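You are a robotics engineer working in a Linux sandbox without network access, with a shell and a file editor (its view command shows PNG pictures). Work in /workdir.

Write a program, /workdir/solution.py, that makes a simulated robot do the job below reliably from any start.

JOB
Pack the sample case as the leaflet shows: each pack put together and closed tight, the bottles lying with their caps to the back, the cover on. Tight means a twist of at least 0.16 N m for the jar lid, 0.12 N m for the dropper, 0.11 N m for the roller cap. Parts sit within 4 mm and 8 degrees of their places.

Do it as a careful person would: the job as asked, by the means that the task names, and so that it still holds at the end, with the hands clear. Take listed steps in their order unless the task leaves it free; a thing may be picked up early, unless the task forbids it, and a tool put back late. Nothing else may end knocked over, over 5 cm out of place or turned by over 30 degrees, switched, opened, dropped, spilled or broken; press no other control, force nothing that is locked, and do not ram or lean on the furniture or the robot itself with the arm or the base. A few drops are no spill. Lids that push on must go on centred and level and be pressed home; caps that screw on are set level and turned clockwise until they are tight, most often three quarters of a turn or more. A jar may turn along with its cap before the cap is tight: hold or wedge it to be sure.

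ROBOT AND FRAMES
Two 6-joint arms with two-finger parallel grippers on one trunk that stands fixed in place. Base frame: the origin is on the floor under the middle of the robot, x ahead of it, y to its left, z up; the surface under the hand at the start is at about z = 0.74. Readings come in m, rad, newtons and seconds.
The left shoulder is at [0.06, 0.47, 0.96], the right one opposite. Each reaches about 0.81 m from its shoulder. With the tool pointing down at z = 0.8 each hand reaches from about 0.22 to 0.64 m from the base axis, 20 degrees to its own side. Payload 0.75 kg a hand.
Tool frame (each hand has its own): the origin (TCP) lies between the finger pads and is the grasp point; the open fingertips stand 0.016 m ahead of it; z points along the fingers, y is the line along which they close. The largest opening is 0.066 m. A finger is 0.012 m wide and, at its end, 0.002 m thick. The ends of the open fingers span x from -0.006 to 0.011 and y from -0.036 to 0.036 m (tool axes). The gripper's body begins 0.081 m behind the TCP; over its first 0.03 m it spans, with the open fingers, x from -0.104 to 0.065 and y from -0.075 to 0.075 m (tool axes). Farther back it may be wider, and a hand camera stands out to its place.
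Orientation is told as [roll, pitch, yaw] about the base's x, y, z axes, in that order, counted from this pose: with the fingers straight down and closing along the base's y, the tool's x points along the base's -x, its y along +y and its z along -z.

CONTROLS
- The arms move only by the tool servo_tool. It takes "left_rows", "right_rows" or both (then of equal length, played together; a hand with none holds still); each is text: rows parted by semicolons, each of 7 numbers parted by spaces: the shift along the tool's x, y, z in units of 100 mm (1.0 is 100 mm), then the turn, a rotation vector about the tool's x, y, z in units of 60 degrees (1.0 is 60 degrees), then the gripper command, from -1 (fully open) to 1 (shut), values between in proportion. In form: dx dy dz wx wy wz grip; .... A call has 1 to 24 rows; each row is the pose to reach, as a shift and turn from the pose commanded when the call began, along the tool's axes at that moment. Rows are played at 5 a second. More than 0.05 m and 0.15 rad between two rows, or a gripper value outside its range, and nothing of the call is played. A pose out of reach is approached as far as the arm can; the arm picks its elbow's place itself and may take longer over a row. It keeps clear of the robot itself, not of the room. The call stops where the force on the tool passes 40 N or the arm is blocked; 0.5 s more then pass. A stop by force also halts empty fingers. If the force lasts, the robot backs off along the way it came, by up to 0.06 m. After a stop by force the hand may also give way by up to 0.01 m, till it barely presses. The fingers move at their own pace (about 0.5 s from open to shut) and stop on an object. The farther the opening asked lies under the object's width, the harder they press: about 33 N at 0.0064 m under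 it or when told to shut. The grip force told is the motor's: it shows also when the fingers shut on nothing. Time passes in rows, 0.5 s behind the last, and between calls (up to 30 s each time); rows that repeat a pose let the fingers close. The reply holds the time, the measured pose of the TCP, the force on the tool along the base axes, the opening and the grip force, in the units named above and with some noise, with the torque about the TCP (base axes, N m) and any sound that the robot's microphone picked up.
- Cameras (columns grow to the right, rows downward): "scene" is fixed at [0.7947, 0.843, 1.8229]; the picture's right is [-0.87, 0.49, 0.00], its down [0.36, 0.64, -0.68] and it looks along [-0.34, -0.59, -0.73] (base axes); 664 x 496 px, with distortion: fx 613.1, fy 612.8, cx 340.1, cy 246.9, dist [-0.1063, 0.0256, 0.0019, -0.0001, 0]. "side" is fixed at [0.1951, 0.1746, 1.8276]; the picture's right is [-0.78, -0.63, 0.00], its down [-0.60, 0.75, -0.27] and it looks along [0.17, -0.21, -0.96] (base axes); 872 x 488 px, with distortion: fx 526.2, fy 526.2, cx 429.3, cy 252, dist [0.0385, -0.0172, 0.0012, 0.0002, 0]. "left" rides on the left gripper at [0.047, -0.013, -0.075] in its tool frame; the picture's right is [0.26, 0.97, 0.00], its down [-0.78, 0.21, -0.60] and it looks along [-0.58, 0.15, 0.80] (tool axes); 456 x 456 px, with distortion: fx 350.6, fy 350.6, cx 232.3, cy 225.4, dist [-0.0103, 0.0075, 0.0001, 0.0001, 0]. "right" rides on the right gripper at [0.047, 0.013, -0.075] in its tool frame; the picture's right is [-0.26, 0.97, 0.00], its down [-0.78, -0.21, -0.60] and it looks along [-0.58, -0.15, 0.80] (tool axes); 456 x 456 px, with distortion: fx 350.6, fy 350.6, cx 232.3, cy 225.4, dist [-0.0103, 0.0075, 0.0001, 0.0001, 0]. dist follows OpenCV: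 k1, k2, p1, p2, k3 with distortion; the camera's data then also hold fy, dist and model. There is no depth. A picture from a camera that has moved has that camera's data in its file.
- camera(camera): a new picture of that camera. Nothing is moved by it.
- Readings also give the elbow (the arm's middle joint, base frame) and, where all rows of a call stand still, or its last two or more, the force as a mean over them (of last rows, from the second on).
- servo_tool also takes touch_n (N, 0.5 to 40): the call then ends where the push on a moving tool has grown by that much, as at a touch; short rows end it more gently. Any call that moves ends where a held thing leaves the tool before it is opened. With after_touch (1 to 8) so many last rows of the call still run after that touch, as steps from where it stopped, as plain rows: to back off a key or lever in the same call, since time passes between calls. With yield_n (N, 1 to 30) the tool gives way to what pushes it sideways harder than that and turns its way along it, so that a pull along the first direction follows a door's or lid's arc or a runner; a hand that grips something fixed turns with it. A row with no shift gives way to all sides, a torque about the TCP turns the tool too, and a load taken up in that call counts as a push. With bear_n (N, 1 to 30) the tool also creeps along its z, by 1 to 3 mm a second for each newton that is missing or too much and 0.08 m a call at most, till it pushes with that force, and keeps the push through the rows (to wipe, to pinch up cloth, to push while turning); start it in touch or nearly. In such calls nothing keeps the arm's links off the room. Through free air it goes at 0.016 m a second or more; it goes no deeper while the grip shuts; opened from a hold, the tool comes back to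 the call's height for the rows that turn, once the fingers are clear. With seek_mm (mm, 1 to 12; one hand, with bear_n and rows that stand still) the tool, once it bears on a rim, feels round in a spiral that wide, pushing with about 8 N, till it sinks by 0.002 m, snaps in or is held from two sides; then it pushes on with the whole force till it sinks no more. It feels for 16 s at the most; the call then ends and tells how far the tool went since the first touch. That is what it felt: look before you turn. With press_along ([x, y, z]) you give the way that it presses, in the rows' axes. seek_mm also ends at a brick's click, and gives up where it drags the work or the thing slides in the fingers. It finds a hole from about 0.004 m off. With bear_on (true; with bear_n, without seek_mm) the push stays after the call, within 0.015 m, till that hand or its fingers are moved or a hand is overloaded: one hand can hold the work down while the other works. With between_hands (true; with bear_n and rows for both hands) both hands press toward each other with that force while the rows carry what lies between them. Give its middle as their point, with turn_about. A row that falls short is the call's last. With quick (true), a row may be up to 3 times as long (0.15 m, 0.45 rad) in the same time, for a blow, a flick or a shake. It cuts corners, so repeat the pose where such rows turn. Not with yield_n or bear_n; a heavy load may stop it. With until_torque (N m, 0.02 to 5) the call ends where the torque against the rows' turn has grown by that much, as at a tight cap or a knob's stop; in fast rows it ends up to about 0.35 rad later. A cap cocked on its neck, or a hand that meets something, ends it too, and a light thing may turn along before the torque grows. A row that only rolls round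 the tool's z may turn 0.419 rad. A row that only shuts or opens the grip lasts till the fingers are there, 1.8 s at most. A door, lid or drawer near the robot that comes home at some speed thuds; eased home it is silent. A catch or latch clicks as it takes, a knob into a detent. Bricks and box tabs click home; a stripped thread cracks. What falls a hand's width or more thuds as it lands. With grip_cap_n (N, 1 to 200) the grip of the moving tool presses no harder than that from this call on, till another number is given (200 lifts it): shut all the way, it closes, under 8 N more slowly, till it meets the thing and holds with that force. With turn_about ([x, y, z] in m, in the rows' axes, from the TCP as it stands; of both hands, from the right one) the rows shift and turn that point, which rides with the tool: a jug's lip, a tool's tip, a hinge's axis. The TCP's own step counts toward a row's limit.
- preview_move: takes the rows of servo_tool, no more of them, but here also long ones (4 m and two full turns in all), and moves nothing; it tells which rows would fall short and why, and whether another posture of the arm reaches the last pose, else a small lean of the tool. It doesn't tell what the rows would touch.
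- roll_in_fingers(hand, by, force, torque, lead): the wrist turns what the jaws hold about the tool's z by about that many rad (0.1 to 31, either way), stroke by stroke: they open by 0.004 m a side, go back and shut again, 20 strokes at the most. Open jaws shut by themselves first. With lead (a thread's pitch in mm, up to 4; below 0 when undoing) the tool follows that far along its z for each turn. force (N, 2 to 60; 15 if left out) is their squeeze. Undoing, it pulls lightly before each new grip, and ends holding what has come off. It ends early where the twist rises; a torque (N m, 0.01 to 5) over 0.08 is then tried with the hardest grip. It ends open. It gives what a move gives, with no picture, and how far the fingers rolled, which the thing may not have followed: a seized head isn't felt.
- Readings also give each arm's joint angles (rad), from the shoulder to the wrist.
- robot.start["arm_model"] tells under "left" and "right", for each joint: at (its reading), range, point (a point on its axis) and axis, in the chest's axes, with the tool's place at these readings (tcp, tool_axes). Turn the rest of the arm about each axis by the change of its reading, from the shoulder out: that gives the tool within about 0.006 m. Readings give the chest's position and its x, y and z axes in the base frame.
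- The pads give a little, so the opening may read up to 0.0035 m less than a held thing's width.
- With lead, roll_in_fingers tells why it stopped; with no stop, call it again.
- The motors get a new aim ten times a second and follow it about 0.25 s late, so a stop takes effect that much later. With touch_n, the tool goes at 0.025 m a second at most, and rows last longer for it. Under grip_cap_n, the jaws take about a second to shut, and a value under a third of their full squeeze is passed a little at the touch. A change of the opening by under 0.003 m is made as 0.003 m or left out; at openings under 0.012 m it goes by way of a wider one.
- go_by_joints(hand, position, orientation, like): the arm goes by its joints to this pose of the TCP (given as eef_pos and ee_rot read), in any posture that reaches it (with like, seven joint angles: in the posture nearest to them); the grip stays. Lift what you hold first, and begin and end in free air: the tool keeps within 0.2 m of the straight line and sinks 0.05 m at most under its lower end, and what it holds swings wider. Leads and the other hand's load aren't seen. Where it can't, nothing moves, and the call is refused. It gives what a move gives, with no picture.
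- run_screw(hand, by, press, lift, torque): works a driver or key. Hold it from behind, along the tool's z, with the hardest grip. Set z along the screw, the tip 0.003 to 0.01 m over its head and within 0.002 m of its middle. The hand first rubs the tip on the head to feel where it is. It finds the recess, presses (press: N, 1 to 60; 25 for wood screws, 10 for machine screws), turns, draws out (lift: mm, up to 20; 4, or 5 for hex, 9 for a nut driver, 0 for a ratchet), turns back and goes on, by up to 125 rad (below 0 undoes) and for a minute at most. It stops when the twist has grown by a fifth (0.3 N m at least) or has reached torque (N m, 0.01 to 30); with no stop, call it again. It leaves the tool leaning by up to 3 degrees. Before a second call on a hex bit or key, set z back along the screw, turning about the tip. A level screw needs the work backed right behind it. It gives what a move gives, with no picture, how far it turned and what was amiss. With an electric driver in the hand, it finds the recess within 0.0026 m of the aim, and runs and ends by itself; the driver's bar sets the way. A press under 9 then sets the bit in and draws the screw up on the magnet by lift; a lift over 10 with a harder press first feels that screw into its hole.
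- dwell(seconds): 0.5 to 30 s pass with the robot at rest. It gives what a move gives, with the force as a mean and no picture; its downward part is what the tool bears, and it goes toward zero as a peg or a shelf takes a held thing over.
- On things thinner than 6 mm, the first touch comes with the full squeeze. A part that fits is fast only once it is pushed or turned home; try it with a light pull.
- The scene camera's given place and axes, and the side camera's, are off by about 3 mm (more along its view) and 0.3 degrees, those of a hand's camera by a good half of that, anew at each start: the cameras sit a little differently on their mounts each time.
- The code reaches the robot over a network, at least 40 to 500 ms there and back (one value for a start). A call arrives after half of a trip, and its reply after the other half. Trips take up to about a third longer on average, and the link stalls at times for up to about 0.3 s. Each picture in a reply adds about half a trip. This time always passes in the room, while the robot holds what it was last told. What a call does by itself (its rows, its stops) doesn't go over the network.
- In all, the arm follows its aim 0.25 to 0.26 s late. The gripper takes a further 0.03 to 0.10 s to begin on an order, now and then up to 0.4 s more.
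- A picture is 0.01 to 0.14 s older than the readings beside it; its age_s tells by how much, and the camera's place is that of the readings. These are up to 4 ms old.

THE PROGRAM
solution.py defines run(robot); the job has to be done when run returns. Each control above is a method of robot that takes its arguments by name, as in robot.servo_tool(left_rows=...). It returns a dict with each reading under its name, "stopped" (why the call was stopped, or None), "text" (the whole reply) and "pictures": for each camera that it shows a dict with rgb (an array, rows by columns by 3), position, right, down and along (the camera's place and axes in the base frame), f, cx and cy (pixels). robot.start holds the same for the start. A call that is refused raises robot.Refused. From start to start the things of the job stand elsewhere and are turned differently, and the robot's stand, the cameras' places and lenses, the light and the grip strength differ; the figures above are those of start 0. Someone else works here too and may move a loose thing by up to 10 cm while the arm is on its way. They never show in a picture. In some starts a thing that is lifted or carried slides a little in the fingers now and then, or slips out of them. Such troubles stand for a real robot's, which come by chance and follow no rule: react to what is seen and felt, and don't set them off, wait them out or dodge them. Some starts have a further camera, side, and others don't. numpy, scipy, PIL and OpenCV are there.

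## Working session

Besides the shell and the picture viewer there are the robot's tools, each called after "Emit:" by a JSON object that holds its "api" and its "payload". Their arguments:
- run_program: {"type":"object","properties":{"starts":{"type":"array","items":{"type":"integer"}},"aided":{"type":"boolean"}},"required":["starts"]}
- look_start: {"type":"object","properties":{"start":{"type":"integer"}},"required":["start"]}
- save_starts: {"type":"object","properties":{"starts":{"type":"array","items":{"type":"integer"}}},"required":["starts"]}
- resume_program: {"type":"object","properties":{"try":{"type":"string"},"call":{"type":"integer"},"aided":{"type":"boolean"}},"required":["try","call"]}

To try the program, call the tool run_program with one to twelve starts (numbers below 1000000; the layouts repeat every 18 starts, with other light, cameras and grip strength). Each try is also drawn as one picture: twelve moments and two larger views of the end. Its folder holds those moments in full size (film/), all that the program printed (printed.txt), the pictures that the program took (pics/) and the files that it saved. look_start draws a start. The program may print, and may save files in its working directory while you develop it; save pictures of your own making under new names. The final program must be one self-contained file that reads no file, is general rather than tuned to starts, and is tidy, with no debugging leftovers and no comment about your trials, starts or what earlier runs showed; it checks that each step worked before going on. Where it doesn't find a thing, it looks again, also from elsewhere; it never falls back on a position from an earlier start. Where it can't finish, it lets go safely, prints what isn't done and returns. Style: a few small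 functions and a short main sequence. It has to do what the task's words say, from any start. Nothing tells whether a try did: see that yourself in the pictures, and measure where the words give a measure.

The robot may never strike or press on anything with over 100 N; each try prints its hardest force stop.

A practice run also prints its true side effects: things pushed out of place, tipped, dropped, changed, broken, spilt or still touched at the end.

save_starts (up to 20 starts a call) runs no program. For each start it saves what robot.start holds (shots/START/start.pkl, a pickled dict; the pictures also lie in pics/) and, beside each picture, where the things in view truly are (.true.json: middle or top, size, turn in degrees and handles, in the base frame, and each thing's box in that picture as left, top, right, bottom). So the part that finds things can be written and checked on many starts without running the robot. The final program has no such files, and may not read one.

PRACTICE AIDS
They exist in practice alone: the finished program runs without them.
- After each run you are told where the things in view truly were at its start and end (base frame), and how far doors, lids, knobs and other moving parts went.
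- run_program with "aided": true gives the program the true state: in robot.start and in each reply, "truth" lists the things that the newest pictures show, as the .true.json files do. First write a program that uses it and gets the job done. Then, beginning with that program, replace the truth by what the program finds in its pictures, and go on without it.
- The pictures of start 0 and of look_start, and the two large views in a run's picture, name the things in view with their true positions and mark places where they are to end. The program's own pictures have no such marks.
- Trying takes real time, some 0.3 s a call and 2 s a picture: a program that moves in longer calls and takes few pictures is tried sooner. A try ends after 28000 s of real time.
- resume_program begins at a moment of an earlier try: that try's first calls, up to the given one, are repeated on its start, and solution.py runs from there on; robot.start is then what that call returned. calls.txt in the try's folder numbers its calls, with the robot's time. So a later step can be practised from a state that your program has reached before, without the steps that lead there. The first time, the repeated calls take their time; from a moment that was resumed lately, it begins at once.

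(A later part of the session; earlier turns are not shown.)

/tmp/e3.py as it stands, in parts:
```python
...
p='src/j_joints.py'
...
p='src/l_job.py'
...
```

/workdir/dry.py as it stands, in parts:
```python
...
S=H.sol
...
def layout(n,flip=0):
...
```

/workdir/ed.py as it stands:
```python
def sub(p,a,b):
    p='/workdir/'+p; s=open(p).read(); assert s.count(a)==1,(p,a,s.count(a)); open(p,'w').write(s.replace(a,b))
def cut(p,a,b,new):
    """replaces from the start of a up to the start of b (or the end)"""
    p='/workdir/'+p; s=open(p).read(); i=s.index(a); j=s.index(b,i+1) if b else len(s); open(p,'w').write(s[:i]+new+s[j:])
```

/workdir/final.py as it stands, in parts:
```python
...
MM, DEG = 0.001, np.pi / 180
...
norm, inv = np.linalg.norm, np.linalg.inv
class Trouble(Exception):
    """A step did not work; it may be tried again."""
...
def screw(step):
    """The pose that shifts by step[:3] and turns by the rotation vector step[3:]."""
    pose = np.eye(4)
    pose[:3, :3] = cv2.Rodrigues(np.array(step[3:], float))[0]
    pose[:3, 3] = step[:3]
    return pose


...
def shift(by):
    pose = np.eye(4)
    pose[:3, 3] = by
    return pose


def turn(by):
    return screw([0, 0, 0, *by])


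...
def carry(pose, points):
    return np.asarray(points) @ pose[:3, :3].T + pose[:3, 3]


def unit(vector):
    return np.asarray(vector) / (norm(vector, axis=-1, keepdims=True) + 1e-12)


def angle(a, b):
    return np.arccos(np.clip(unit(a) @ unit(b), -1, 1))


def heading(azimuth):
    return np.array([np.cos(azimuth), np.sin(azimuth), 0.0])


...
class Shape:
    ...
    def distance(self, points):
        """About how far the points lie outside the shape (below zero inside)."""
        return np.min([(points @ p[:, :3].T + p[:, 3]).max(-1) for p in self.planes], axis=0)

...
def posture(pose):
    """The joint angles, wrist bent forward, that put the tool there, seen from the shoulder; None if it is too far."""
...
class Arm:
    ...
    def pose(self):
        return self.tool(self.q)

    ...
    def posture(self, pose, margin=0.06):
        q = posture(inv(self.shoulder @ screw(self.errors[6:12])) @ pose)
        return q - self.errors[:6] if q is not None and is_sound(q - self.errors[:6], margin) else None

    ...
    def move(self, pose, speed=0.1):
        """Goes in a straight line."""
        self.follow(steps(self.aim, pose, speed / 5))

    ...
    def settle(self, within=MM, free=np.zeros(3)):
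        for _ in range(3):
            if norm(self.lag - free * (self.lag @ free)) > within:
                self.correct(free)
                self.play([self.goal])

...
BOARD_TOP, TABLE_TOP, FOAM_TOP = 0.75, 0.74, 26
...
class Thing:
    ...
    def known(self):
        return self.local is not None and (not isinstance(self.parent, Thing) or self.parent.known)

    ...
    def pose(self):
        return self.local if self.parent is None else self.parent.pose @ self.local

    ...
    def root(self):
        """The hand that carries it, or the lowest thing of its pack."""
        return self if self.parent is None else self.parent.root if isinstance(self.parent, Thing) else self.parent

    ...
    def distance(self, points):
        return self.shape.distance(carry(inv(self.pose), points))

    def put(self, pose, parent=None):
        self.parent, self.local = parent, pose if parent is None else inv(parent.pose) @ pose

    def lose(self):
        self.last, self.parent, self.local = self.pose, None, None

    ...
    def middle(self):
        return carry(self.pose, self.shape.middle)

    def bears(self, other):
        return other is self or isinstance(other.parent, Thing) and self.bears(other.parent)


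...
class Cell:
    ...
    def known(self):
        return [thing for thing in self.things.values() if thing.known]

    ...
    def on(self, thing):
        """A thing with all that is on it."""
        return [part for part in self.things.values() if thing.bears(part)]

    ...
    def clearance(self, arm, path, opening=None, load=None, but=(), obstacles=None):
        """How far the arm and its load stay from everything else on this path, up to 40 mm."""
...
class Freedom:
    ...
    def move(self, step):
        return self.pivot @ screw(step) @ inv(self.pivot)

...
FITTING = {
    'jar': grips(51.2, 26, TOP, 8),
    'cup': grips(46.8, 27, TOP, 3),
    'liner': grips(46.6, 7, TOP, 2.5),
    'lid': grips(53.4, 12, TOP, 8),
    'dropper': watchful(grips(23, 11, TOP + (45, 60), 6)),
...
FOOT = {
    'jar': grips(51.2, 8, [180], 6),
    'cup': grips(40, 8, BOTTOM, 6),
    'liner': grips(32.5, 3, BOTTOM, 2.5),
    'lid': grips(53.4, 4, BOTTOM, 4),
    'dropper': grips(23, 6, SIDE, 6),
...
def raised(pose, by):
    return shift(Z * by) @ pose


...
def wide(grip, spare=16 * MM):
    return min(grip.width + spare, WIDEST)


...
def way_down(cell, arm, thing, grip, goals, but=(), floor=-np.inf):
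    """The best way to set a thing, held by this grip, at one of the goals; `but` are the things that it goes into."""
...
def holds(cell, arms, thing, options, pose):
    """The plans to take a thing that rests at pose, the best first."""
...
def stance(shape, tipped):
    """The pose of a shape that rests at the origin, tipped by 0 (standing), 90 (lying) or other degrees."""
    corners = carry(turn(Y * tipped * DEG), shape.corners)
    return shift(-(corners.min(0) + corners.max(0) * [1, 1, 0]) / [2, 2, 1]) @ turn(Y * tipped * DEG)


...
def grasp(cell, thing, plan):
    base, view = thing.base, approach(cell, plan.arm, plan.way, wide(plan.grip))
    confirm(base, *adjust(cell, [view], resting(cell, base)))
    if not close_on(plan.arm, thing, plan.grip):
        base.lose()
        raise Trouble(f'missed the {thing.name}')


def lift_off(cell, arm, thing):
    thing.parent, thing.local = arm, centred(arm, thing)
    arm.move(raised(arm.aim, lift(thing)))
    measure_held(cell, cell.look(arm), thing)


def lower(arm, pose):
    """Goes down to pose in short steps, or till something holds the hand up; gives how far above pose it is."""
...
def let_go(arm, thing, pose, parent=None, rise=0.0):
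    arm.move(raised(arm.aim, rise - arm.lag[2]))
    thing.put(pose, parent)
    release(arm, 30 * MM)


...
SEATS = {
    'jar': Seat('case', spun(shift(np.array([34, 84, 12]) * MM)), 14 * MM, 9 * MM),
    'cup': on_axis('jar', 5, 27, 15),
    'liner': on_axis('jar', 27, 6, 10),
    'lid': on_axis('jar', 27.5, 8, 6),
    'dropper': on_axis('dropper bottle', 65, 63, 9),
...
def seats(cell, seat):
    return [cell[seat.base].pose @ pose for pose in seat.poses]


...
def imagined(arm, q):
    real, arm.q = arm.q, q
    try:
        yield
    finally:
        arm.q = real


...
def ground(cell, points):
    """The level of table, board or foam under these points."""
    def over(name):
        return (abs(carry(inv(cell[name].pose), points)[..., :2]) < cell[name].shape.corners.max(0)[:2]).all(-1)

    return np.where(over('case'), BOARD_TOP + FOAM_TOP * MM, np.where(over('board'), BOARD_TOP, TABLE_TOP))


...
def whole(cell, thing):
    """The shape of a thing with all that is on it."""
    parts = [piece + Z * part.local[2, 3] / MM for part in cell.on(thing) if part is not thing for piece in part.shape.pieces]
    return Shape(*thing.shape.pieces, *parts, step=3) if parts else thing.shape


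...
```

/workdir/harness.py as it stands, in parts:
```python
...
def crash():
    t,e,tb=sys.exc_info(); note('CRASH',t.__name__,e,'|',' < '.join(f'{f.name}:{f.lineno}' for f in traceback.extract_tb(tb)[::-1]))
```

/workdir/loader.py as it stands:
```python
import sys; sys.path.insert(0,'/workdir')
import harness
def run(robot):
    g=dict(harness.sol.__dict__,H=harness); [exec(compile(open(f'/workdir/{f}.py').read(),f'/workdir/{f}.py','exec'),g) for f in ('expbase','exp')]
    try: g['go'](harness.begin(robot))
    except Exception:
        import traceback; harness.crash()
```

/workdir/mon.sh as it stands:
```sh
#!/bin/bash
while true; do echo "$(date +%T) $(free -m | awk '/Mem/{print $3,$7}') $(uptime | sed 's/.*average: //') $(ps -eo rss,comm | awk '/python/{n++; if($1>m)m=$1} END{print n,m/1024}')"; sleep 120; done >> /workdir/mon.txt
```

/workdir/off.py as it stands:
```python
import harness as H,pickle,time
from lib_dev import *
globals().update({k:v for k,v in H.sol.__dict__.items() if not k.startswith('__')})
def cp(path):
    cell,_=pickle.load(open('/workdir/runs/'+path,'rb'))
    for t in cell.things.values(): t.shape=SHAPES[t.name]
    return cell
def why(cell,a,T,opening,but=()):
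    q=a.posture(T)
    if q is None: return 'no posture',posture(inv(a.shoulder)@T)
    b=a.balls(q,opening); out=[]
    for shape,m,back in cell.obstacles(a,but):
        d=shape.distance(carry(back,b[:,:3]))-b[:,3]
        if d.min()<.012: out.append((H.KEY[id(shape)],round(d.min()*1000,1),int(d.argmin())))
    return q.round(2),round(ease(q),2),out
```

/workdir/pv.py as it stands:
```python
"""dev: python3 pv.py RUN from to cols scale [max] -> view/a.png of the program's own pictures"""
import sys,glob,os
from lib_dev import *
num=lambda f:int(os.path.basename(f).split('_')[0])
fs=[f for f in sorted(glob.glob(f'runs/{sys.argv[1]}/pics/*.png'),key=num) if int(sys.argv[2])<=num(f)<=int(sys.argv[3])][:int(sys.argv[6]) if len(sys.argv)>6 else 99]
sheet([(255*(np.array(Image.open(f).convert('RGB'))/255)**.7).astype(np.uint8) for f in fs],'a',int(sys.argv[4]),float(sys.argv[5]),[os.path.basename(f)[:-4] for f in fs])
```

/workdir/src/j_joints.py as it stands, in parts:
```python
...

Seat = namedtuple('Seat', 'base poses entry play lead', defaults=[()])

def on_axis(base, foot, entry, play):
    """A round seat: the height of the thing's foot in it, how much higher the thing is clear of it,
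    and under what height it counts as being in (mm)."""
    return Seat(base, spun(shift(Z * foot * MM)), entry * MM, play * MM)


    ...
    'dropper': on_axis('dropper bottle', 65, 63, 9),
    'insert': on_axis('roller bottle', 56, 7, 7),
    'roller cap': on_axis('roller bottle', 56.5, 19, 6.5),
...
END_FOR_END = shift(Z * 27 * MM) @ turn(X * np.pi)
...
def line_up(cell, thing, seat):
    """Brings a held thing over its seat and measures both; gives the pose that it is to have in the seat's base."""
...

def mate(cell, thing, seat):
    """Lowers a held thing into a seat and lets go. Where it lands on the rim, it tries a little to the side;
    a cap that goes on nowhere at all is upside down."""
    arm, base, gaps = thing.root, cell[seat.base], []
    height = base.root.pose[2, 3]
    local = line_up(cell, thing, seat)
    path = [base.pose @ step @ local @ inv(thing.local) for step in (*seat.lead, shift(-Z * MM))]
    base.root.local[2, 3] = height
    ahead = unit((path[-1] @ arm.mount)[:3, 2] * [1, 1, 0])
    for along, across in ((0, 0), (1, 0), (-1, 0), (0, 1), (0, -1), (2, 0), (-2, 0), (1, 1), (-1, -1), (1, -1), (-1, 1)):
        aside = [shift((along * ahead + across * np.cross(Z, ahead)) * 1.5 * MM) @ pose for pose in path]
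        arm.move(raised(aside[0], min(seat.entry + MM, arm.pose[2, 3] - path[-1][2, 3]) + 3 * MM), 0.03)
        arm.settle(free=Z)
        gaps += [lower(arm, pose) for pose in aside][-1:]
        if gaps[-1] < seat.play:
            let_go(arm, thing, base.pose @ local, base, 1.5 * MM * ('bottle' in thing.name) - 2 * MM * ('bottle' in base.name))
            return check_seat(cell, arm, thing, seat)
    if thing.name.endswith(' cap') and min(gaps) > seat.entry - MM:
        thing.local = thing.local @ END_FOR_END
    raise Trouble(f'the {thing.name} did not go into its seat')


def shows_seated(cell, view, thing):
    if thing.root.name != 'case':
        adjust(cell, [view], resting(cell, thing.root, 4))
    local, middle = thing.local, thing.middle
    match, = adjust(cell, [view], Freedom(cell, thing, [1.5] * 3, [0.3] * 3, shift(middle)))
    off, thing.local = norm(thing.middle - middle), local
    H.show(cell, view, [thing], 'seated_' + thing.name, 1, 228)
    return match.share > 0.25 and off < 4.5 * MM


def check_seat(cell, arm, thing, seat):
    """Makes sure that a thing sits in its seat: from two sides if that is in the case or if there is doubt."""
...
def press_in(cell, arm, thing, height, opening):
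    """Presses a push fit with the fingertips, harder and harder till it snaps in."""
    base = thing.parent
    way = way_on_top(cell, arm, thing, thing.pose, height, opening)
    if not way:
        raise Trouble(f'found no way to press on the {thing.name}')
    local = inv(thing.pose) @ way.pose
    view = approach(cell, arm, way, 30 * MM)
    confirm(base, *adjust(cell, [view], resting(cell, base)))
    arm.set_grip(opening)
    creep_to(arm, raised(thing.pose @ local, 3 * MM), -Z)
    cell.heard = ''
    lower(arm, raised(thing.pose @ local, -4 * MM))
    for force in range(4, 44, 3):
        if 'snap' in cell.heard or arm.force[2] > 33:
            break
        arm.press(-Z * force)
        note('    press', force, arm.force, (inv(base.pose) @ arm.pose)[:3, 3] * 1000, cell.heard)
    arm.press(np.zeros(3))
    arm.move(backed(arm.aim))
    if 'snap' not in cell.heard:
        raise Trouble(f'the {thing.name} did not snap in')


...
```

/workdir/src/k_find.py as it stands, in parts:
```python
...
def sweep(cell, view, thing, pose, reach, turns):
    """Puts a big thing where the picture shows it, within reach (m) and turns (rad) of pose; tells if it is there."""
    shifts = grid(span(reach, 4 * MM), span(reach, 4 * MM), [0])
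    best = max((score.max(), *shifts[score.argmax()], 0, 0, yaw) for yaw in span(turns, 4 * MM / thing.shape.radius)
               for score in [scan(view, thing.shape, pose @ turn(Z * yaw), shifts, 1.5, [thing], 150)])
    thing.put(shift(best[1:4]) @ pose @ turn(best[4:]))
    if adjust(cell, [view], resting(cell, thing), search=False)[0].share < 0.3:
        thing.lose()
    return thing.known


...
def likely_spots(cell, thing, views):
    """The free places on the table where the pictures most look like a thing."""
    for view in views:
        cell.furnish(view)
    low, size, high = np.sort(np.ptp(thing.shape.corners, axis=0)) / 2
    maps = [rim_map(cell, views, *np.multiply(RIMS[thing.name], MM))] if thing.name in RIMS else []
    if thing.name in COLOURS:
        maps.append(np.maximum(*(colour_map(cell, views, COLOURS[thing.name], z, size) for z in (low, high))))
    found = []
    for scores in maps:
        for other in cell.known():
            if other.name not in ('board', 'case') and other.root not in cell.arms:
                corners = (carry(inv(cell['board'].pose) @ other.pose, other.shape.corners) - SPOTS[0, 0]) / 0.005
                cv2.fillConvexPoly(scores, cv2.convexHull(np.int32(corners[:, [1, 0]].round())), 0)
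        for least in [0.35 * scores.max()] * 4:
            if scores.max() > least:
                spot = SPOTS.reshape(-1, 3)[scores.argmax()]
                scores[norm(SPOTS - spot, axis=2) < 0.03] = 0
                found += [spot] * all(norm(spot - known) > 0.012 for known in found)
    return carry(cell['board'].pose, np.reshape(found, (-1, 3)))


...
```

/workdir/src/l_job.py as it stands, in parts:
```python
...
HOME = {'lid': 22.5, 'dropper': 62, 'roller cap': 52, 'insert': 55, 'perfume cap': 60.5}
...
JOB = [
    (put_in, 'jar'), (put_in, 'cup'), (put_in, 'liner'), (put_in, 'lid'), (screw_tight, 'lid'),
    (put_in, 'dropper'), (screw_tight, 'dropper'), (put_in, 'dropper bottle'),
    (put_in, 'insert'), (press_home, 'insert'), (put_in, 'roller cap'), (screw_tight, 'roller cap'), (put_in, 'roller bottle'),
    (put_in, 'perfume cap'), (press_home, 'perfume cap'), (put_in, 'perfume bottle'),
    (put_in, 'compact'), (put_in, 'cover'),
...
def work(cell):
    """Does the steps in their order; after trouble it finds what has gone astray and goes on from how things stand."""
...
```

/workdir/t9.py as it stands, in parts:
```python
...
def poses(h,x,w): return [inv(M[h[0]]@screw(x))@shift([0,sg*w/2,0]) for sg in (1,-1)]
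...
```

```bash
cd /workdir; for r in 106 111; do ls runs/053_start$r/pics/*.png | sed 's/.*\///; s/.png//' | sort -n | tail -62 | tr '\n' ' ' | sed 's/_left/L/g; s/_right/R/g'; echo; done; python3 pv.py 053_start106 1040 1165 6 0.55 24
```

```text
934L 984L 1005L 1010R 1018R 1025R 1029L 1033L 1054R 1057R 1060R 1064R 1071R 1074R 1078R 1086R 1089R 1092L 1097L 1116R 1119R 1122R 1125R 1128R 1131R 1136R 1143R 1148R 1152R 1164R 1167R 1179R 1182R 1185R 1189R 1196R 1202R 1214R 1222R 1227R 1230L 1234L 1258R 1261R 1264R 1269L 1276L 1280L 1284R 1289R 1304L 1307L 1311R 1314R 1318L 1322L 1329L 1333L 1336R 1340R 1365R 1368R 
952L 970L 974R 982R 989R 992L 995L 1015R 1018R 1023R 1026R 1033R 1036R 1039L 1043L 1063R 1068R 1071R 1074R 1077R 1081L 1085R 1092R 1096R 1102R 1115R 1118R 1133R 1137R 1141L 1145R 1152R 1156R 1167R 1174R 1179R 1182L 1186L 1209R 1213R 1216R 1220L 1224R 1231R 1234R 1248L 1255L 1262L 1266R 1270R 1284L 1287L 1291R 1295L 1298L 1301L 1308L 1316L 1319R 1324R 1349L 1352L 
```

View /workdir/view/a.png

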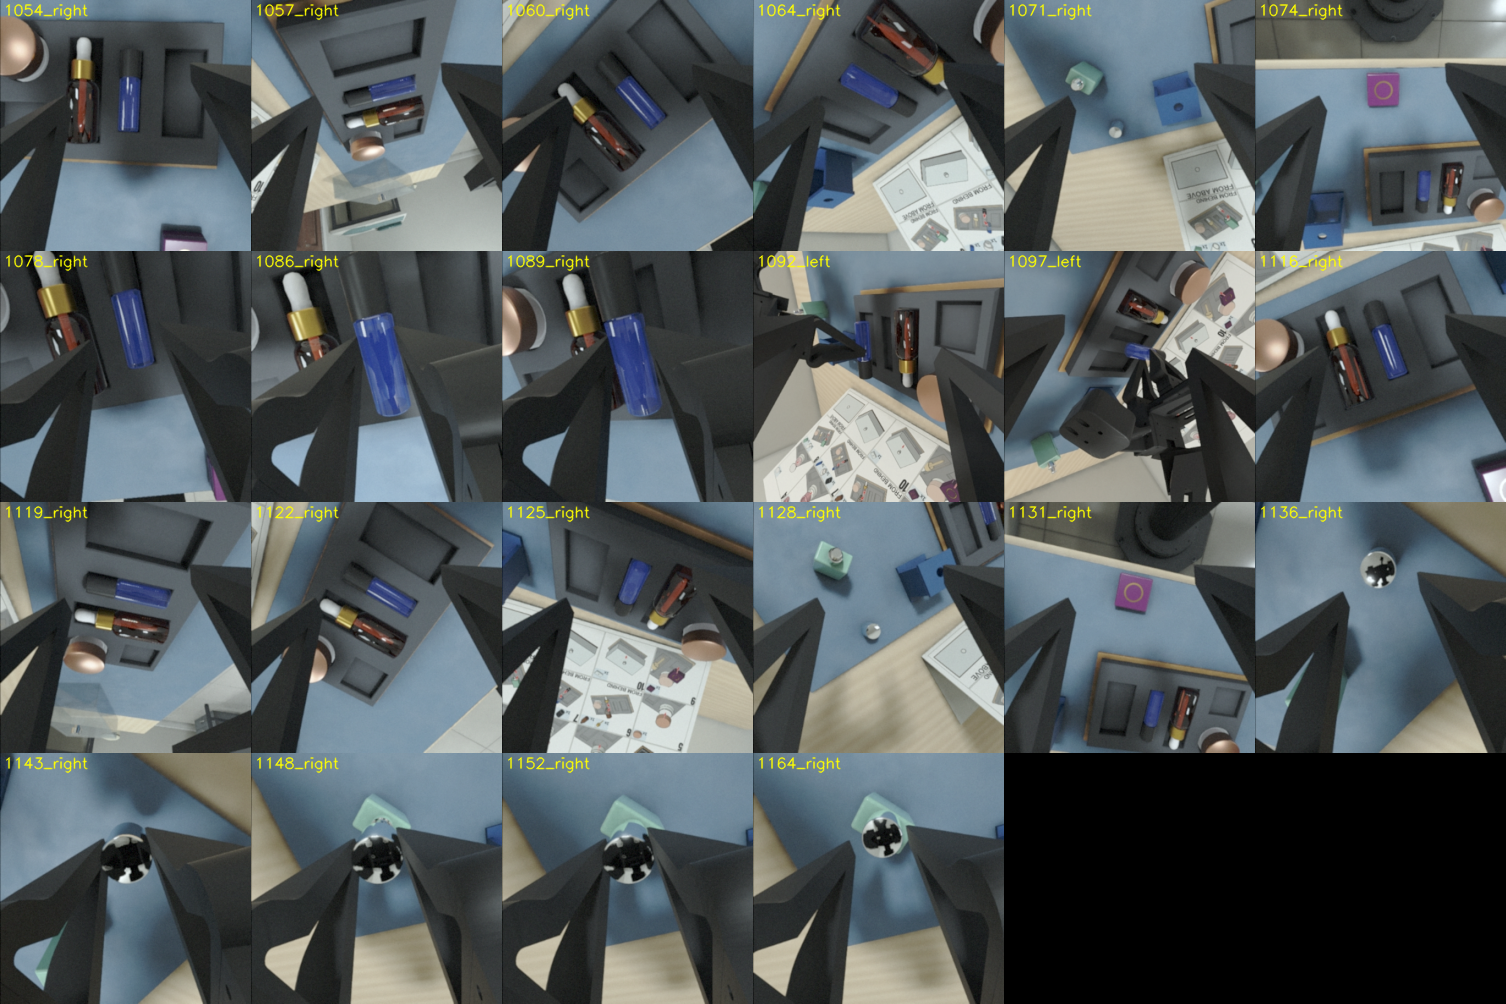

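```bash
cd /workdir; python3 - <<'EOF'
from ed import *
sub('src/k_find.py',"search=False)[0].share < 0.3:","search=False)[0].evidence < 4.5:")
sub('src/k_find.py','''    """The free places on the table where the pictures most look like a thing."""
''','''    """The free places where the pictures most look like a thing; on the case only if it was last seen above the board."""
''')
sub('src/k_find.py',"""    found = []
    for scores in maps:
        for other in cell.known():
            if other.name not in ('board', 'case') and other.root not in cell.arms:
""","""    fallen = thing.last is not None and carry(thing.last, thing.shape.corners)[:, 2].min() > BOARD_TOP + 4 * MM
    found = []
    for scores in maps:
        for other in cell.known():
            if other.name not in ['board'] + ['case'] * int(fallen) and other.root not in cell.arms:
""")
sub('src/j_joints.py',"Seat = namedtuple('Seat', 'base poses entry play lead', defaults=[()])","Seat = namedtuple('Seat', 'base poses entry play lead doubt', defaults=[(), 0])")
sub('src/j_joints.py',"'insert': on_axis('roller bottle', 56, 7, 7),","'insert': on_axis('roller bottle', 56, 7, 8)._replace(doubt=3.5 * MM),")
cut('src/j_joints.py','def mate(','def shows_seated','''def mate(cell, thing, seat):
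    """Lowers a held thing into a seat and lets go. Where it lands on the rim, it tries a little to the side; where
    its height leaves doubt, it feels for the rim to compare. A cap that goes on nowhere at all is upside down."""
    def feel(along, across):
        aside = [shift((along * ahead + across * np.cross(Z, ahead)) * 1.5 * MM) @ pose for pose in path]
        arm.move(raised(aside[0], min(seat.entry + MM, arm.pose[2, 3] - path[-1][2, 3]) + 3 * MM), 0.03)
        arm.settle(free=Z)
        gaps.append([lower(arm, pose) for pose in aside][-1])
        return gaps[-1]

    arm, base, gaps = thing.root, cell[seat.base], []
    height, cell.heard = base.root.pose[2, 3], ''
    local = line_up(cell, thing, seat)
    path = [base.pose @ step @ local @ inv(thing.local) for step in (*seat.lead, shift(-Z * MM))]
    base.root.local[2, 3] = height
    ahead = unit((path[-1] @ arm.mount)[:3, 2] * [1, 1, 0])
    for along, across in ((0, 0), (1, 0), (-1, 0), (0, 1), (0, -1), (2, 0), (-2, 0), (1, 1), (-1, -1), (1, -1), (-1, 1)):
        gap = feel(along, across)
        if gap < seat.play - seat.doubt or gap < seat.play and feel(along, across + 2.7) - feel(along, across) > 3.5 * MM:
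            let_go(arm, thing, base.pose @ local, base, 1.5 * MM * ('bottle' in thing.name) - 2 * MM * ('bottle' in base.name))
            return check_seat(cell, arm, thing, seat)
    if thing.name.endswith(' cap') and min(gaps) > seat.entry - MM:
        thing.local = thing.local @ END_FOR_END
    raise Trouble(f'the {thing.name} did not go into its seat')


''')
sub('src/j_joints.py',"""    cell.heard = ''
    lower(""","""    lower(""")
sub('src/j_joints.py',"""    if 'snap' not in cell.heard:
""","""    if 'snap' not in cell.heard:
        thing.lose()
""")
EOF
cat dry.py
```

```text
"""dev: runs the planning of the whole job with a perfect make-believe robot"""
from off import *
S=H.sol
class Rob:
    Refused=KeyError
    def __init__(s,n): s.start=start(n)
def call(cell,control,**k): H.STATE['calls']+=1; cell.heard+='snap'; return {'stopped':None}
def play(arm,path,**o):
    arm.goal=arm.q=path[-1]; H.STATE['calls']+=1+len(path)//24; H.STATE['t']+=len(path)/5+1; arm.cell.heard+='snap'
    if arm.grip>arm.opening-.002 or not arm.holding: arm.opening=arm.grip; arm.holding=False
S.Arm.play=play; S.Cell.call=call
def look(cell,arm=None): H.STATE['calls']+=2; H.STATE['pics']+=1
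S.Cell.look=look; S.adjust=lambda cell,views,*f,**k:[Match(.7,100)]*len(f); H.show=lambda *a,**k:None
S.review=S.watch=S.check_seat=lambda *a:None
def close_on(arm,thing,grip):
    S.creep_to(arm,thing.pose@grip.pose,arm.aim[:3,2]); arm.grip=0; arm.opening=grip.width; arm.holding=True; return True
S.close_on=close_on
def twist_tight(arm,giver,axis,twist): arm.follow(S.turning(arm.aim,axis,3)); return True
S.twist_tight=twist_tight
def layout(n,flip=0):
    cell=Cell(Rob(n)); T={H.NAMES.get(k,k):v for k,v in truth(n).items()}
    for name in cell.things:
        if name=='leaflet': continue
        if name not in T: print('  not in truth',name); continue
        t=dict(T[name])
        if name=='perfume bottle' and t['tilt']<45: t['yaw']+=90
        if name in('perfume bottle','dropper bottle','perfume cap') and t['tilt']>45: t['yaw']-=90
        if n==12 and name=='perfume bottle': t['yaw']=0
        elif flip and t['tilt']>45: t['yaw']+=180
        cell[name].put(H.true_pose(t,name))
    cell['dropper'].put(cell['hanger'].pose@HANGING,cell['hanger'])
    f=[f for f in glob.glob('/workdir/runs/03[89]_start*/leaflet.npy') if int(f.split('start')[1].split('/')[0])%18==n]
    cell['leaflet'].put(np.load(f[0]))
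    for a in cell.arms: a.q=a.goal=a.home
    return cell
if __name__=='__main__':
    import sys,io
    verbose='-v' in sys.argv
    for n in [int(a) for a in sys.argv[1:] if a.isdigit()]:
        for flip in (0,1) if '-f' in sys.argv else (0,):
            log=io.StringIO(); H.STATE.update(log=None if verbose else log,calls=0,t=0,pics=0); cell=layout(n,flip); t0=time.time(); res='OK'
            try: S.work(cell)
            except Trouble as e: res=f'FAIL {steps_left(cell)[0][1]}: {e}'
            L=log.getvalue().splitlines()
            print(n,flip,res,'calls',H.STATE['calls'],'cpu',round(time.time()-t0),'reloc',[' '.join(l.split('relocate ')[1].split('[')[0].split()) for l in L if 'relocate' in l],'low',[' '.join(l.split('grasp ')[1].split('[')[0].split()) for l in L if 'grasp' in l and float(l.rsplit('[',1)[0].split()[-1])<1.0],'meet',sum('meeting' in l for l in L),list(dict.fromkeys(l.split('TROUBLE')[1] for l in L if 'TROUBLE' in l)),flush=True)
```

```bash
cd /workdir; cat > fuzz.py <<'EOF'
"""dev: one step of the job, planned with a thing displaced or fallen: python3 fuzz.py from to [-v]"""
from dry import *
import sys,io,traceback
ALL=list(JOB)
def make(seed):
    r=np.random.default_rng(seed); n=int(r.integers(18)); cell=layout(n,int(r.integers(2)))
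    k=int(r.choice([i for i,(a,_) in enumerate(ALL) if a is put_in]+[4,6,11]))
    for a,name in ALL[:k]:
        th=cell[name]
        if a is put_in: th.parent,th.local=cell[SEATS[name].base],SEATS[name].poses[0]
        else: th.local,th.tight=shift(Z*HOME[name]*MM),True
    a,name=ALL[k]; th=cell[name]; base=cell[SEATS[name].base]
    if a is not put_in: th=base
    elif 'bottle' in base.name and r.uniform()<.3: th=base
    fell=r.uniform()<.7 or th.parent is not None
    origin=th.middle[:2] if r.uniform()<.6 or not fell else (th.middle[:2]+base.middle[:2])/2 if r.uniform()<.5 else np.array([cell['board'].pose[0,3]-.07,cell['board'].pose[1,3]])
    shape=whole(cell,th); others=[o for o in cell.known() if not th.bears(o) and o.name!='board']
    opts=[0] if th.name=='cover' else [90] if th.name=='dropper' else [0,90,90] if 'bottle' in th.name else [90,90,90,0] if th.name=='insert' else [0,0,180,90] if th.name in('jar','cup','compact','lid') else [0,180] if th.name=='liner' else [0,90,90,180]
    tipped=int(r.choice(opts)) if fell else int(90*round(angle(th.pose[:3,2],Z)/DEG/90))
    for _ in range(500):
        spot=np.r_[origin+heading(r.uniform(0,7))[:2]*r.uniform(.0,.11),0]; yaw=r.uniform(0,7)
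        pose=screw([*spot[:2],0,0,0,yaw])@stance(shape,tipped); pts=carry(pose,shape.corners); lv=ground(cell,pts)
        if lv.max()!=lv.min() and tipped==90 or lv.max()>.76 or carry(inv(cell['board'].pose),spot)[0]<-.155: continue
        if lv.max()!=ground(cell,spot): continue
        pose=raised(pose,lv.max()); pts=carry(pose,shape.points)
        if all(o.distance(pts).min()>(.002 if fell else .01) and shape.distance(carry(inv(pose)@o.pose,o.shape.points)).min()>.002 for o in others): break
    else: return None
    th.put(pose); return cell,k,f"L{n} {a.__name__[:5]} {name}{'' if th.name==name else ' /'+th.name} tip {tipped} {'fell' if fell else 'moved'} at {th.middle.round(3).tolist()} yaw {yaw/DEG%360:.0f}"
if __name__=='__main__':
  for seed in range(int(sys.argv[1]),int(sys.argv[2])):
    log=io.StringIO(); H.STATE.update(log=None if '-v' in sys.argv else log,calls=0,t=0,pics=0); t0=time.time(); res='OK'
    if not (m:=make(seed)): continue
    cell,k,text=m; S.JOB=ALL[:k+1+(ALL[k][0] is screw_tight and k==4)]; S.print=lambda *a:None
    try: S.work(cell)
    except Trouble as e: res=f'FAIL {e}'
    except Exception as e: res='CRASH '+repr(e)+' '+' < '.join(f'{f.name}:{f.lineno}' for f in traceback.extract_tb(e.__traceback__)[::-1][:5])
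    L=log.getvalue().splitlines()
    print(seed,res,'|',text,'| calls',H.STATE['calls'],'cpu',round(time.time()-t0),'grasps',sum('grasp' in l for l in L),'meet',sum('meeting' in l for l in L),list(dict.fromkeys(l.split('TROUBLE')[1] for l in L if 'TROUBLE' in l)),flush=True)
EOF
(timeout 560 python3 fuzz.py 0 500 > fz0.txt 2>&1 &); timeout 560 python3 fuzz.py 500 1000 > fz1.txt 2>&1; cat fz0.txt fz1.txt | wc -l; cat fz0.txt fz1.txt | grep -v 'OK.*\[\]' | cut -c1-260
```

```text
42
10 FAIL found no way to take the dropper | L13 put_i dropper tip 90 fell at [0.578, -0.233, 0.762] yaw 291 | calls 35 cpu 2 grasps 1 meet 0 [' found no way to take the dropper']
13 FAIL found no way to take the jar | L16 screw lid /jar tip 90 fell at [0.488, 0.132, 0.776] yaw 33 | calls 34 cpu 8 grasps 1 meet 0 [' found no way to take the jar']
15 FAIL found no way to take the compact | L16 put_i compact tip 90 fell at [0.385, -0.196, 0.773] yaw 223 | calls 14 cpu 0 grasps 0 meet 0 [' found no way to take the compact']
512 FAIL found no way to take the compact | L6 put_i compact tip 90 fell at [0.391, 0.143, 0.773] yaw 355 | calls 14 cpu 0 grasps 0 meet 0 [' found no way to take the compact']
```

```bash
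cd /workdir; pgrep -af 'fuzz|mon.sh'; python3 build.py; grep -n 'doubt=3.5\|evidence < 4.5\|fallen =' final.py; cat fz0.txt fz1.txt | cut -c1-170
```

```text
used once: ['__getitem__']
2222 lines; over 130: 0 longest 130
1380:    'insert': on_axis('roller bottle', 56, 7, 8)._replace(doubt=3.5 * MM),
1689:    if adjust(cell, [view], resting(cell, thing), search=False)[0].evidence < 4.5:
1821:    fallen = thing.last is not None and carry(thing.last, thing.shape.corners)[:, 2].min() > BOARD_TOP + 4 * MM
0 OK | L15 put_i roller bottle tip 0 fell at [0.513, -0.274, 0.782] yaw 243 | calls 49 cpu 4 grasps 2 meet 0 []
1 OK | L8 put_i cover tip 0 fell at [0.5, 0.224, 0.787] yaw 25 | calls 33 cpu 2 grasps 1 meet 0 []
2 OK | L15 put_i cup tip 0 moved at [0.375, 0.26, 0.764] yaw 174 | calls 31 cpu 2 grasps 1 meet 0 []
3 OK | L14 put_i liner tip 0 moved at [0.365, -0.043, 0.754] yaw 173 | calls 26 cpu 2 grasps 1 meet 0 []
4 OK | L13 screw dropper /dropper bottle tip 0 moved at [0.333, -0.309, 0.788] yaw 218 | calls 28 cpu 3 grasps 1 meet 1 []
5 OK | L12 put_i jar tip 90 fell at [0.468, 0.492, 0.766] yaw 164 | calls 48 cpu 4 grasps 2 meet 0 []
6 OK | L8 put_i roller bottle tip 90 fell at [0.477, -0.306, 0.76] yaw 270 | calls 27 cpu 0 grasps 1 meet 0 []
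7 OK | L17 put_i perfume bottle tip 0 moved at [0.383, -0.182, 0.791] yaw 2 | calls 55 cpu 2 grasps 2 meet 0 []
8 OK | L12 put_i lid tip 90 fell at [0.388, 0.039, 0.776] yaw 149 | calls 26 cpu 0 grasps 1 meet 0 []
9 OK | L7 screw roller cap /roller bottle tip 0 fell at [0.383, -0.03, 0.782] yaw 333 | calls 27 cpu 3 grasps 1 meet 1 []
10 FAIL found no way to take the dropper | L13 put_i dropper tip 90 fell at [0.578, -0.233, 0.762] yaw 291 | calls 35 cpu 2 grasps 1 meet 0 [' found no way to take the dr
11 OK | L2 put_i cover tip 0 fell at [0.559, 0.398, 0.787] yaw 28 | calls 31 cpu 2 grasps 1 meet 0 []
12 OK | L11 screw roller cap /roller bottle tip 90 fell at [0.338, -0.265, 0.76] yaw 269 | calls 50 cpu 7 grasps 2 meet 1 []
13 FAIL found no way to take the jar | L16 screw lid /jar tip 90 fell at [0.488, 0.132, 0.776] yaw 33 | calls 34 cpu 8 grasps 1 meet 0 [' found no way to take the jar']
14 OK | L2 put_i perfume bottle tip 0 moved at [0.3, -0.349, 0.791] yaw 306 | calls 51 cpu 2 grasps 2 meet 0 []
15 FAIL found no way to take the compact | L16 put_i compact tip 90 fell at [0.385, -0.196, 0.773] yaw 223 | calls 14 cpu 0 grasps 0 meet 0 [' found no way to take the co
16 OK | L9 screw lid /jar tip 0 fell at [0.502, 0.178, 0.766] yaw 62 | calls 106 cpu 5 grasps 3 meet 1 []
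17 OK | L13 put_i cup tip 0 fell at [0.362, 0.025, 0.764] yaw 172 | calls 28 cpu 2 grasps 1 meet 0 []
500 OK | L11 put_i insert tip 0 fell at [0.39, -0.404, 0.76] yaw 177 | calls 25 cpu 2 grasps 1 meet 0 []
501 OK | L16 put_i insert tip 90 fell at [0.4, -0.077, 0.758] yaw 341 | calls 45 cpu 2 grasps 2 meet 0 []
502 OK | L3 put_i dropper bottle tip 0 moved at [0.389, -0.222, 0.788] yaw 292 | calls 46 cpu 6 grasps 2 meet 0 []
503 OK | L4 put_i compact tip 0 moved at [0.507, -0.327, 0.759] yaw 331 | calls 44 cpu 2 grasps 2 meet 0 []
504 OK | L15 put_i jar tip 0 fell at [0.376, -0.091, 0.766] yaw 253 | calls 25 cpu 2 grasps 1 meet 0 []
505 OK | L14 put_i dropper /dropper bottle tip 0 moved at [0.574, -0.427, 0.788] yaw 131 | calls 37 cpu 1 grasps 1 meet 0 []
506 OK | L10 put_i roller cap tip 90 fell at [0.375, -0.404, 0.76] yaw 88 | calls 27 cpu 0 grasps 1 meet 0 []
507 OK | L12 put_i jar tip 0 fell at [0.459, 0.562, 0.756] yaw 82 | calls 24 cpu 2 grasps 1 meet 0 []
508 OK | L9 put_i lid tip 0 moved at [0.261, 0.083, 0.758] yaw 13 | calls 24 cpu 2 grasps 1 meet 0 []
509 OK | L17 put_i roller bottle tip 90 fell at [0.411, 0.009, 0.76] yaw 197 | calls 49 cpu 3 grasps 2 meet 0 []
510 OK | L4 put_i insert /roller bottle tip 90 fell at [0.465, -0.17, 0.76] yaw 22 | calls 67 cpu 3 grasps 3 meet 0 []
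511 OK | L13 put_i cover tip 0 fell at [0.305, -0.105, 0.787] yaw 270 | calls 32 cpu 3 grasps 1 meet 0 []
512 FAIL found no way to take the compact | L6 put_i compact tip 90 fell at [0.391, 0.143, 0.773] yaw 355 | calls 14 cpu 0 grasps 0 meet 0 [' found no way to take the com
513 OK | L17 put_i dropper bottle tip 0 fell at [0.364, -0.018, 0.788] yaw 160 | calls 47 cpu 5 grasps 2 meet 0 []
514 OK | L16 put_i dropper bottle tip 90 fell at [0.505, -0.376, 0.766] yaw 258 | calls 47 cpu 1 grasps 2 meet 0 []
515 OK | L2 screw roller cap /roller bottle tip 0 moved at [0.58, -0.387, 0.782] yaw 34 | calls 28 cpu 3 grasps 1 meet 1 []
516 OK | L3 put_i compact tip 180 fell at [0.385, -0.371, 0.759] yaw 60 | calls 39 cpu 1 grasps 1 meet 1 []
517 OK | L10 put_i compact tip 0 fell at [0.399, 0.025, 0.759] yaw 5 | calls 23 cpu 1 grasps 1 meet 0 []
518 OK | L4 put_i perfume bottle tip 90 fell at [0.446, -0.207, 0.762] yaw 347 | calls 30 cpu 0 grasps 1 meet 0 []
519 OK | L12 put_i dropper tip 90 fell at [0.513, -0.238, 0.762] yaw 214 | calls 57 cpu 2 grasps 2 meet 0 []
520 OK | L5 put_i compact tip 0 fell at [0.38, -0.324, 0.759] yaw 278 | calls 42 cpu 2 grasps 2 meet 0 []
521 OK | L2 put_i cover tip 0 fell at [0.574, 0.278, 0.787] yaw 17 | calls 33 cpu 2 grasps 1 meet 0 []
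522 OK | L7 put_i dropper bottle tip 90 moved at [0.375, -0.643, 0.756] yaw 50 | calls 46 cpu 1 grasps 2 meet 0 []
523 OK | L5 put_i compact tip 90 fell at [0.369, -0.322, 0.773] yaw 120 | calls 45 cpu 2 grasps 2 meet 0 []
```

```bash
cd /workdir; for s in 18 524; do (timeout -s INT 100 python3 fuzz.py $s $((s+1)) -v > fzv$s.txt 2>&1 &) ; done; sleep 104; for s in 18 524; do head -14 fzv$s.txt | cut -c1-170; echo ...; grep -c . fzv$s.txt; grep 'File "/workdir' fzv$s.txt | sed 's/.*src\///; s/", line//' | tr '\n' ' '; echo; python3 -c "
from fuzz import *
print(make($s)[2])"; done
```

```text
[0 0s cpu1] relocate lid 0.3 None
[0 0s cpu2] grasp lid left 1.941 [-1.03, 0.71, -0.26, -0.0, 1.13, -1.89]
[9 10s cpu2]   held lid [5.9, 5.85, 5.55] 0.7 [0.0, -0.0, 0.0, -0.0, 0.0, 0.0]
[9 10s cpu55] meeting 7999 0.0 None None
[9 10s cpu55] meeting 43 1.855 [-0.76, 0.82, 0.04, -2.25, 1.8, 2.21] [1.09, 0.04, 0.11, -0.15, 0.77, 2.66]
[16 24s cpu55]   held lid [5.9, 5.85, 5.55] 0.7 [0.0, -0.0, 0.0, -0.0, 0.0, 0.0]
[26 36s cpu55]   held lid [5.9, 5.85, 5.55] 0.7 [0.0, -0.0, 0.0, 0.0, -0.0, 0.0]
Traceback (most recent call last):
  File "/workdir/fuzz.py", line 34, in <module>
    try: S.work(cell)
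         ~~~~~~^^^^^^
  File "/workdir/src/l_job.py", line 161, in work
    action(cell, cell[name])
    ~~~~~~^^^^^^^^^^^^^^^^^^
...
41
  File "/workdir/fuzz.py 34, in <module> l_job.py 161, in work l_job.py 66, in put_in l_job.py 50, in fetch j_joints.py 288, in regrip j_joints.py 270, in hand_over j_joints.py 236, in meeting j_joints.py 249, in plan_hold i_skills.py 122, in best_way f_cell.py 96, in clearance a_geom.py 136, in distance 
L16 put_i lid tip 180 fell at [0.321, 0.03, 0.759] yaw 49
[0 0s cpu1] relocate liner 0.3 None
[0 0s cpu2] grasp liner left 1.941 [-0.63, 0.44, 0.25, -0.0, 0.88, -2.6]
[9 10s cpu2]   held liner [5.9, 5.85, 5.55] 0.7 [-0.0, -0.0, 0.0, -0.0, 0.0, -0.0]
[9 10s cpu46] meeting 7999 0.0 None None
[9 10s cpu46] meeting 42 1.935 [-0.62, 0.83, 0.02, -2.16, 1.87, -2.04] [0.96, 0.19, -0.03, 0.22, 0.65, 2.53]
[14 18s cpu46]   held liner [5.9, 5.85, 5.55] 0.7 [-0.0, -0.0, 0.0, -0.0, 0.0, -0.0]
[24 30s cpu46]   held liner [5.9, 5.85, 5.55] 0.7 [0.0, 0.0, 0.0, -0.0, 0.0, -0.0]
Traceback (most recent call last):
  File "/workdir/fuzz.py", line 34, in <module>
    try: S.work(cell)
         ~~~~~~^^^^^^
  File "/workdir/src/l_job.py", line 161, in work
    action(cell, cell[name])
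    ~~~~~~^^^^^^^^^^^^^^^^^^
...
50
  File "/workdir/fuzz.py 34, in <module> l_job.py 161, in work l_job.py 66, in put_in l_job.py 50, in fetch j_joints.py 288, in regrip j_joints.py 270, in hand_over j_joints.py 236, in meeting j_joints.py 244, in plan_hold e_things.py 57, in pose d_arm.py 45, in pose d_arm.py 41, in tool b_kin.py 16, in links a_geom.py 54, in turn a_geom.py 32, in screw 
L1 put_i liner tip 180 fell at [0.394, 0.225, 0.754] yaw 233
```

```bash
cd /workdir; cat > /tmp/d1.py <<'EOF'
import sys; sys.path.insert(0,'/workdir')
from fuzz import *
from collections import Counter
H.STATE.update(log=io.StringIO())
cell,k,text=make(18); th=cell['lid']
plans=holds(cell,cell.arms,th,FOOT['lid'],th.pose); p=plans[0]; S.grasp(cell,th,p); S.lift_off(cell,p.arm,th)
giver=p.arm; taker=cell.other(giver); print(giver.name,(inv(th.local)).round(3))
goals=seats(cell,SEATS['lid']); but=cell.on(cell['case'])
fitting=[g for g in FITTING['lid'] if way_down(cell,taker,th,g,goals,[*but,giver],0.7)]
print(len(fitting),Counter(round(angle(g.pose[:3,2],-Z)/DEG) for g in fitting))
C=Counter()
for count in range(3000):
    middle = cell['board'].pose[:3, 3] + cell.random.uniform([-0.13, -0.1, 0.14], [0, 0.1, 0.3])
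    pose = shift(middle) @ turn(Rotation.random(rng=cell.random).as_rotvec()) @ shift(-th.shape.middle)
    q = giver.posture(pose @ inv(th.local), 0.3)
    if q is None: C['noq']+=1; continue
    if pose[2,2]<.1: C['down']+=1; continue
    C['ok']+=1
    with imagined(giver,q):
        for g in fitting:
            t=taker.posture(pose@g.pose)
            if t is None: C['t none']+=1; continue
            c=cell.clearance(taker,[t],wide(g),np.zeros((0,3)),[th]); C['clear',int(np.clip(c*500,-3,5))*2]+=1
print(C)
EOF
timeout 300 python3 /tmp/d1.py
```

```text
left [[ 1.     0.    -0.    -0.003]
 [-0.     1.     0.    -0.   ]
 [ 0.    -0.     1.    -0.008]
 [ 0.     0.     0.     1.   ]]
0 Counter()
Counter({'noq': 2463, 'down': 417, 'ok': 120})
```

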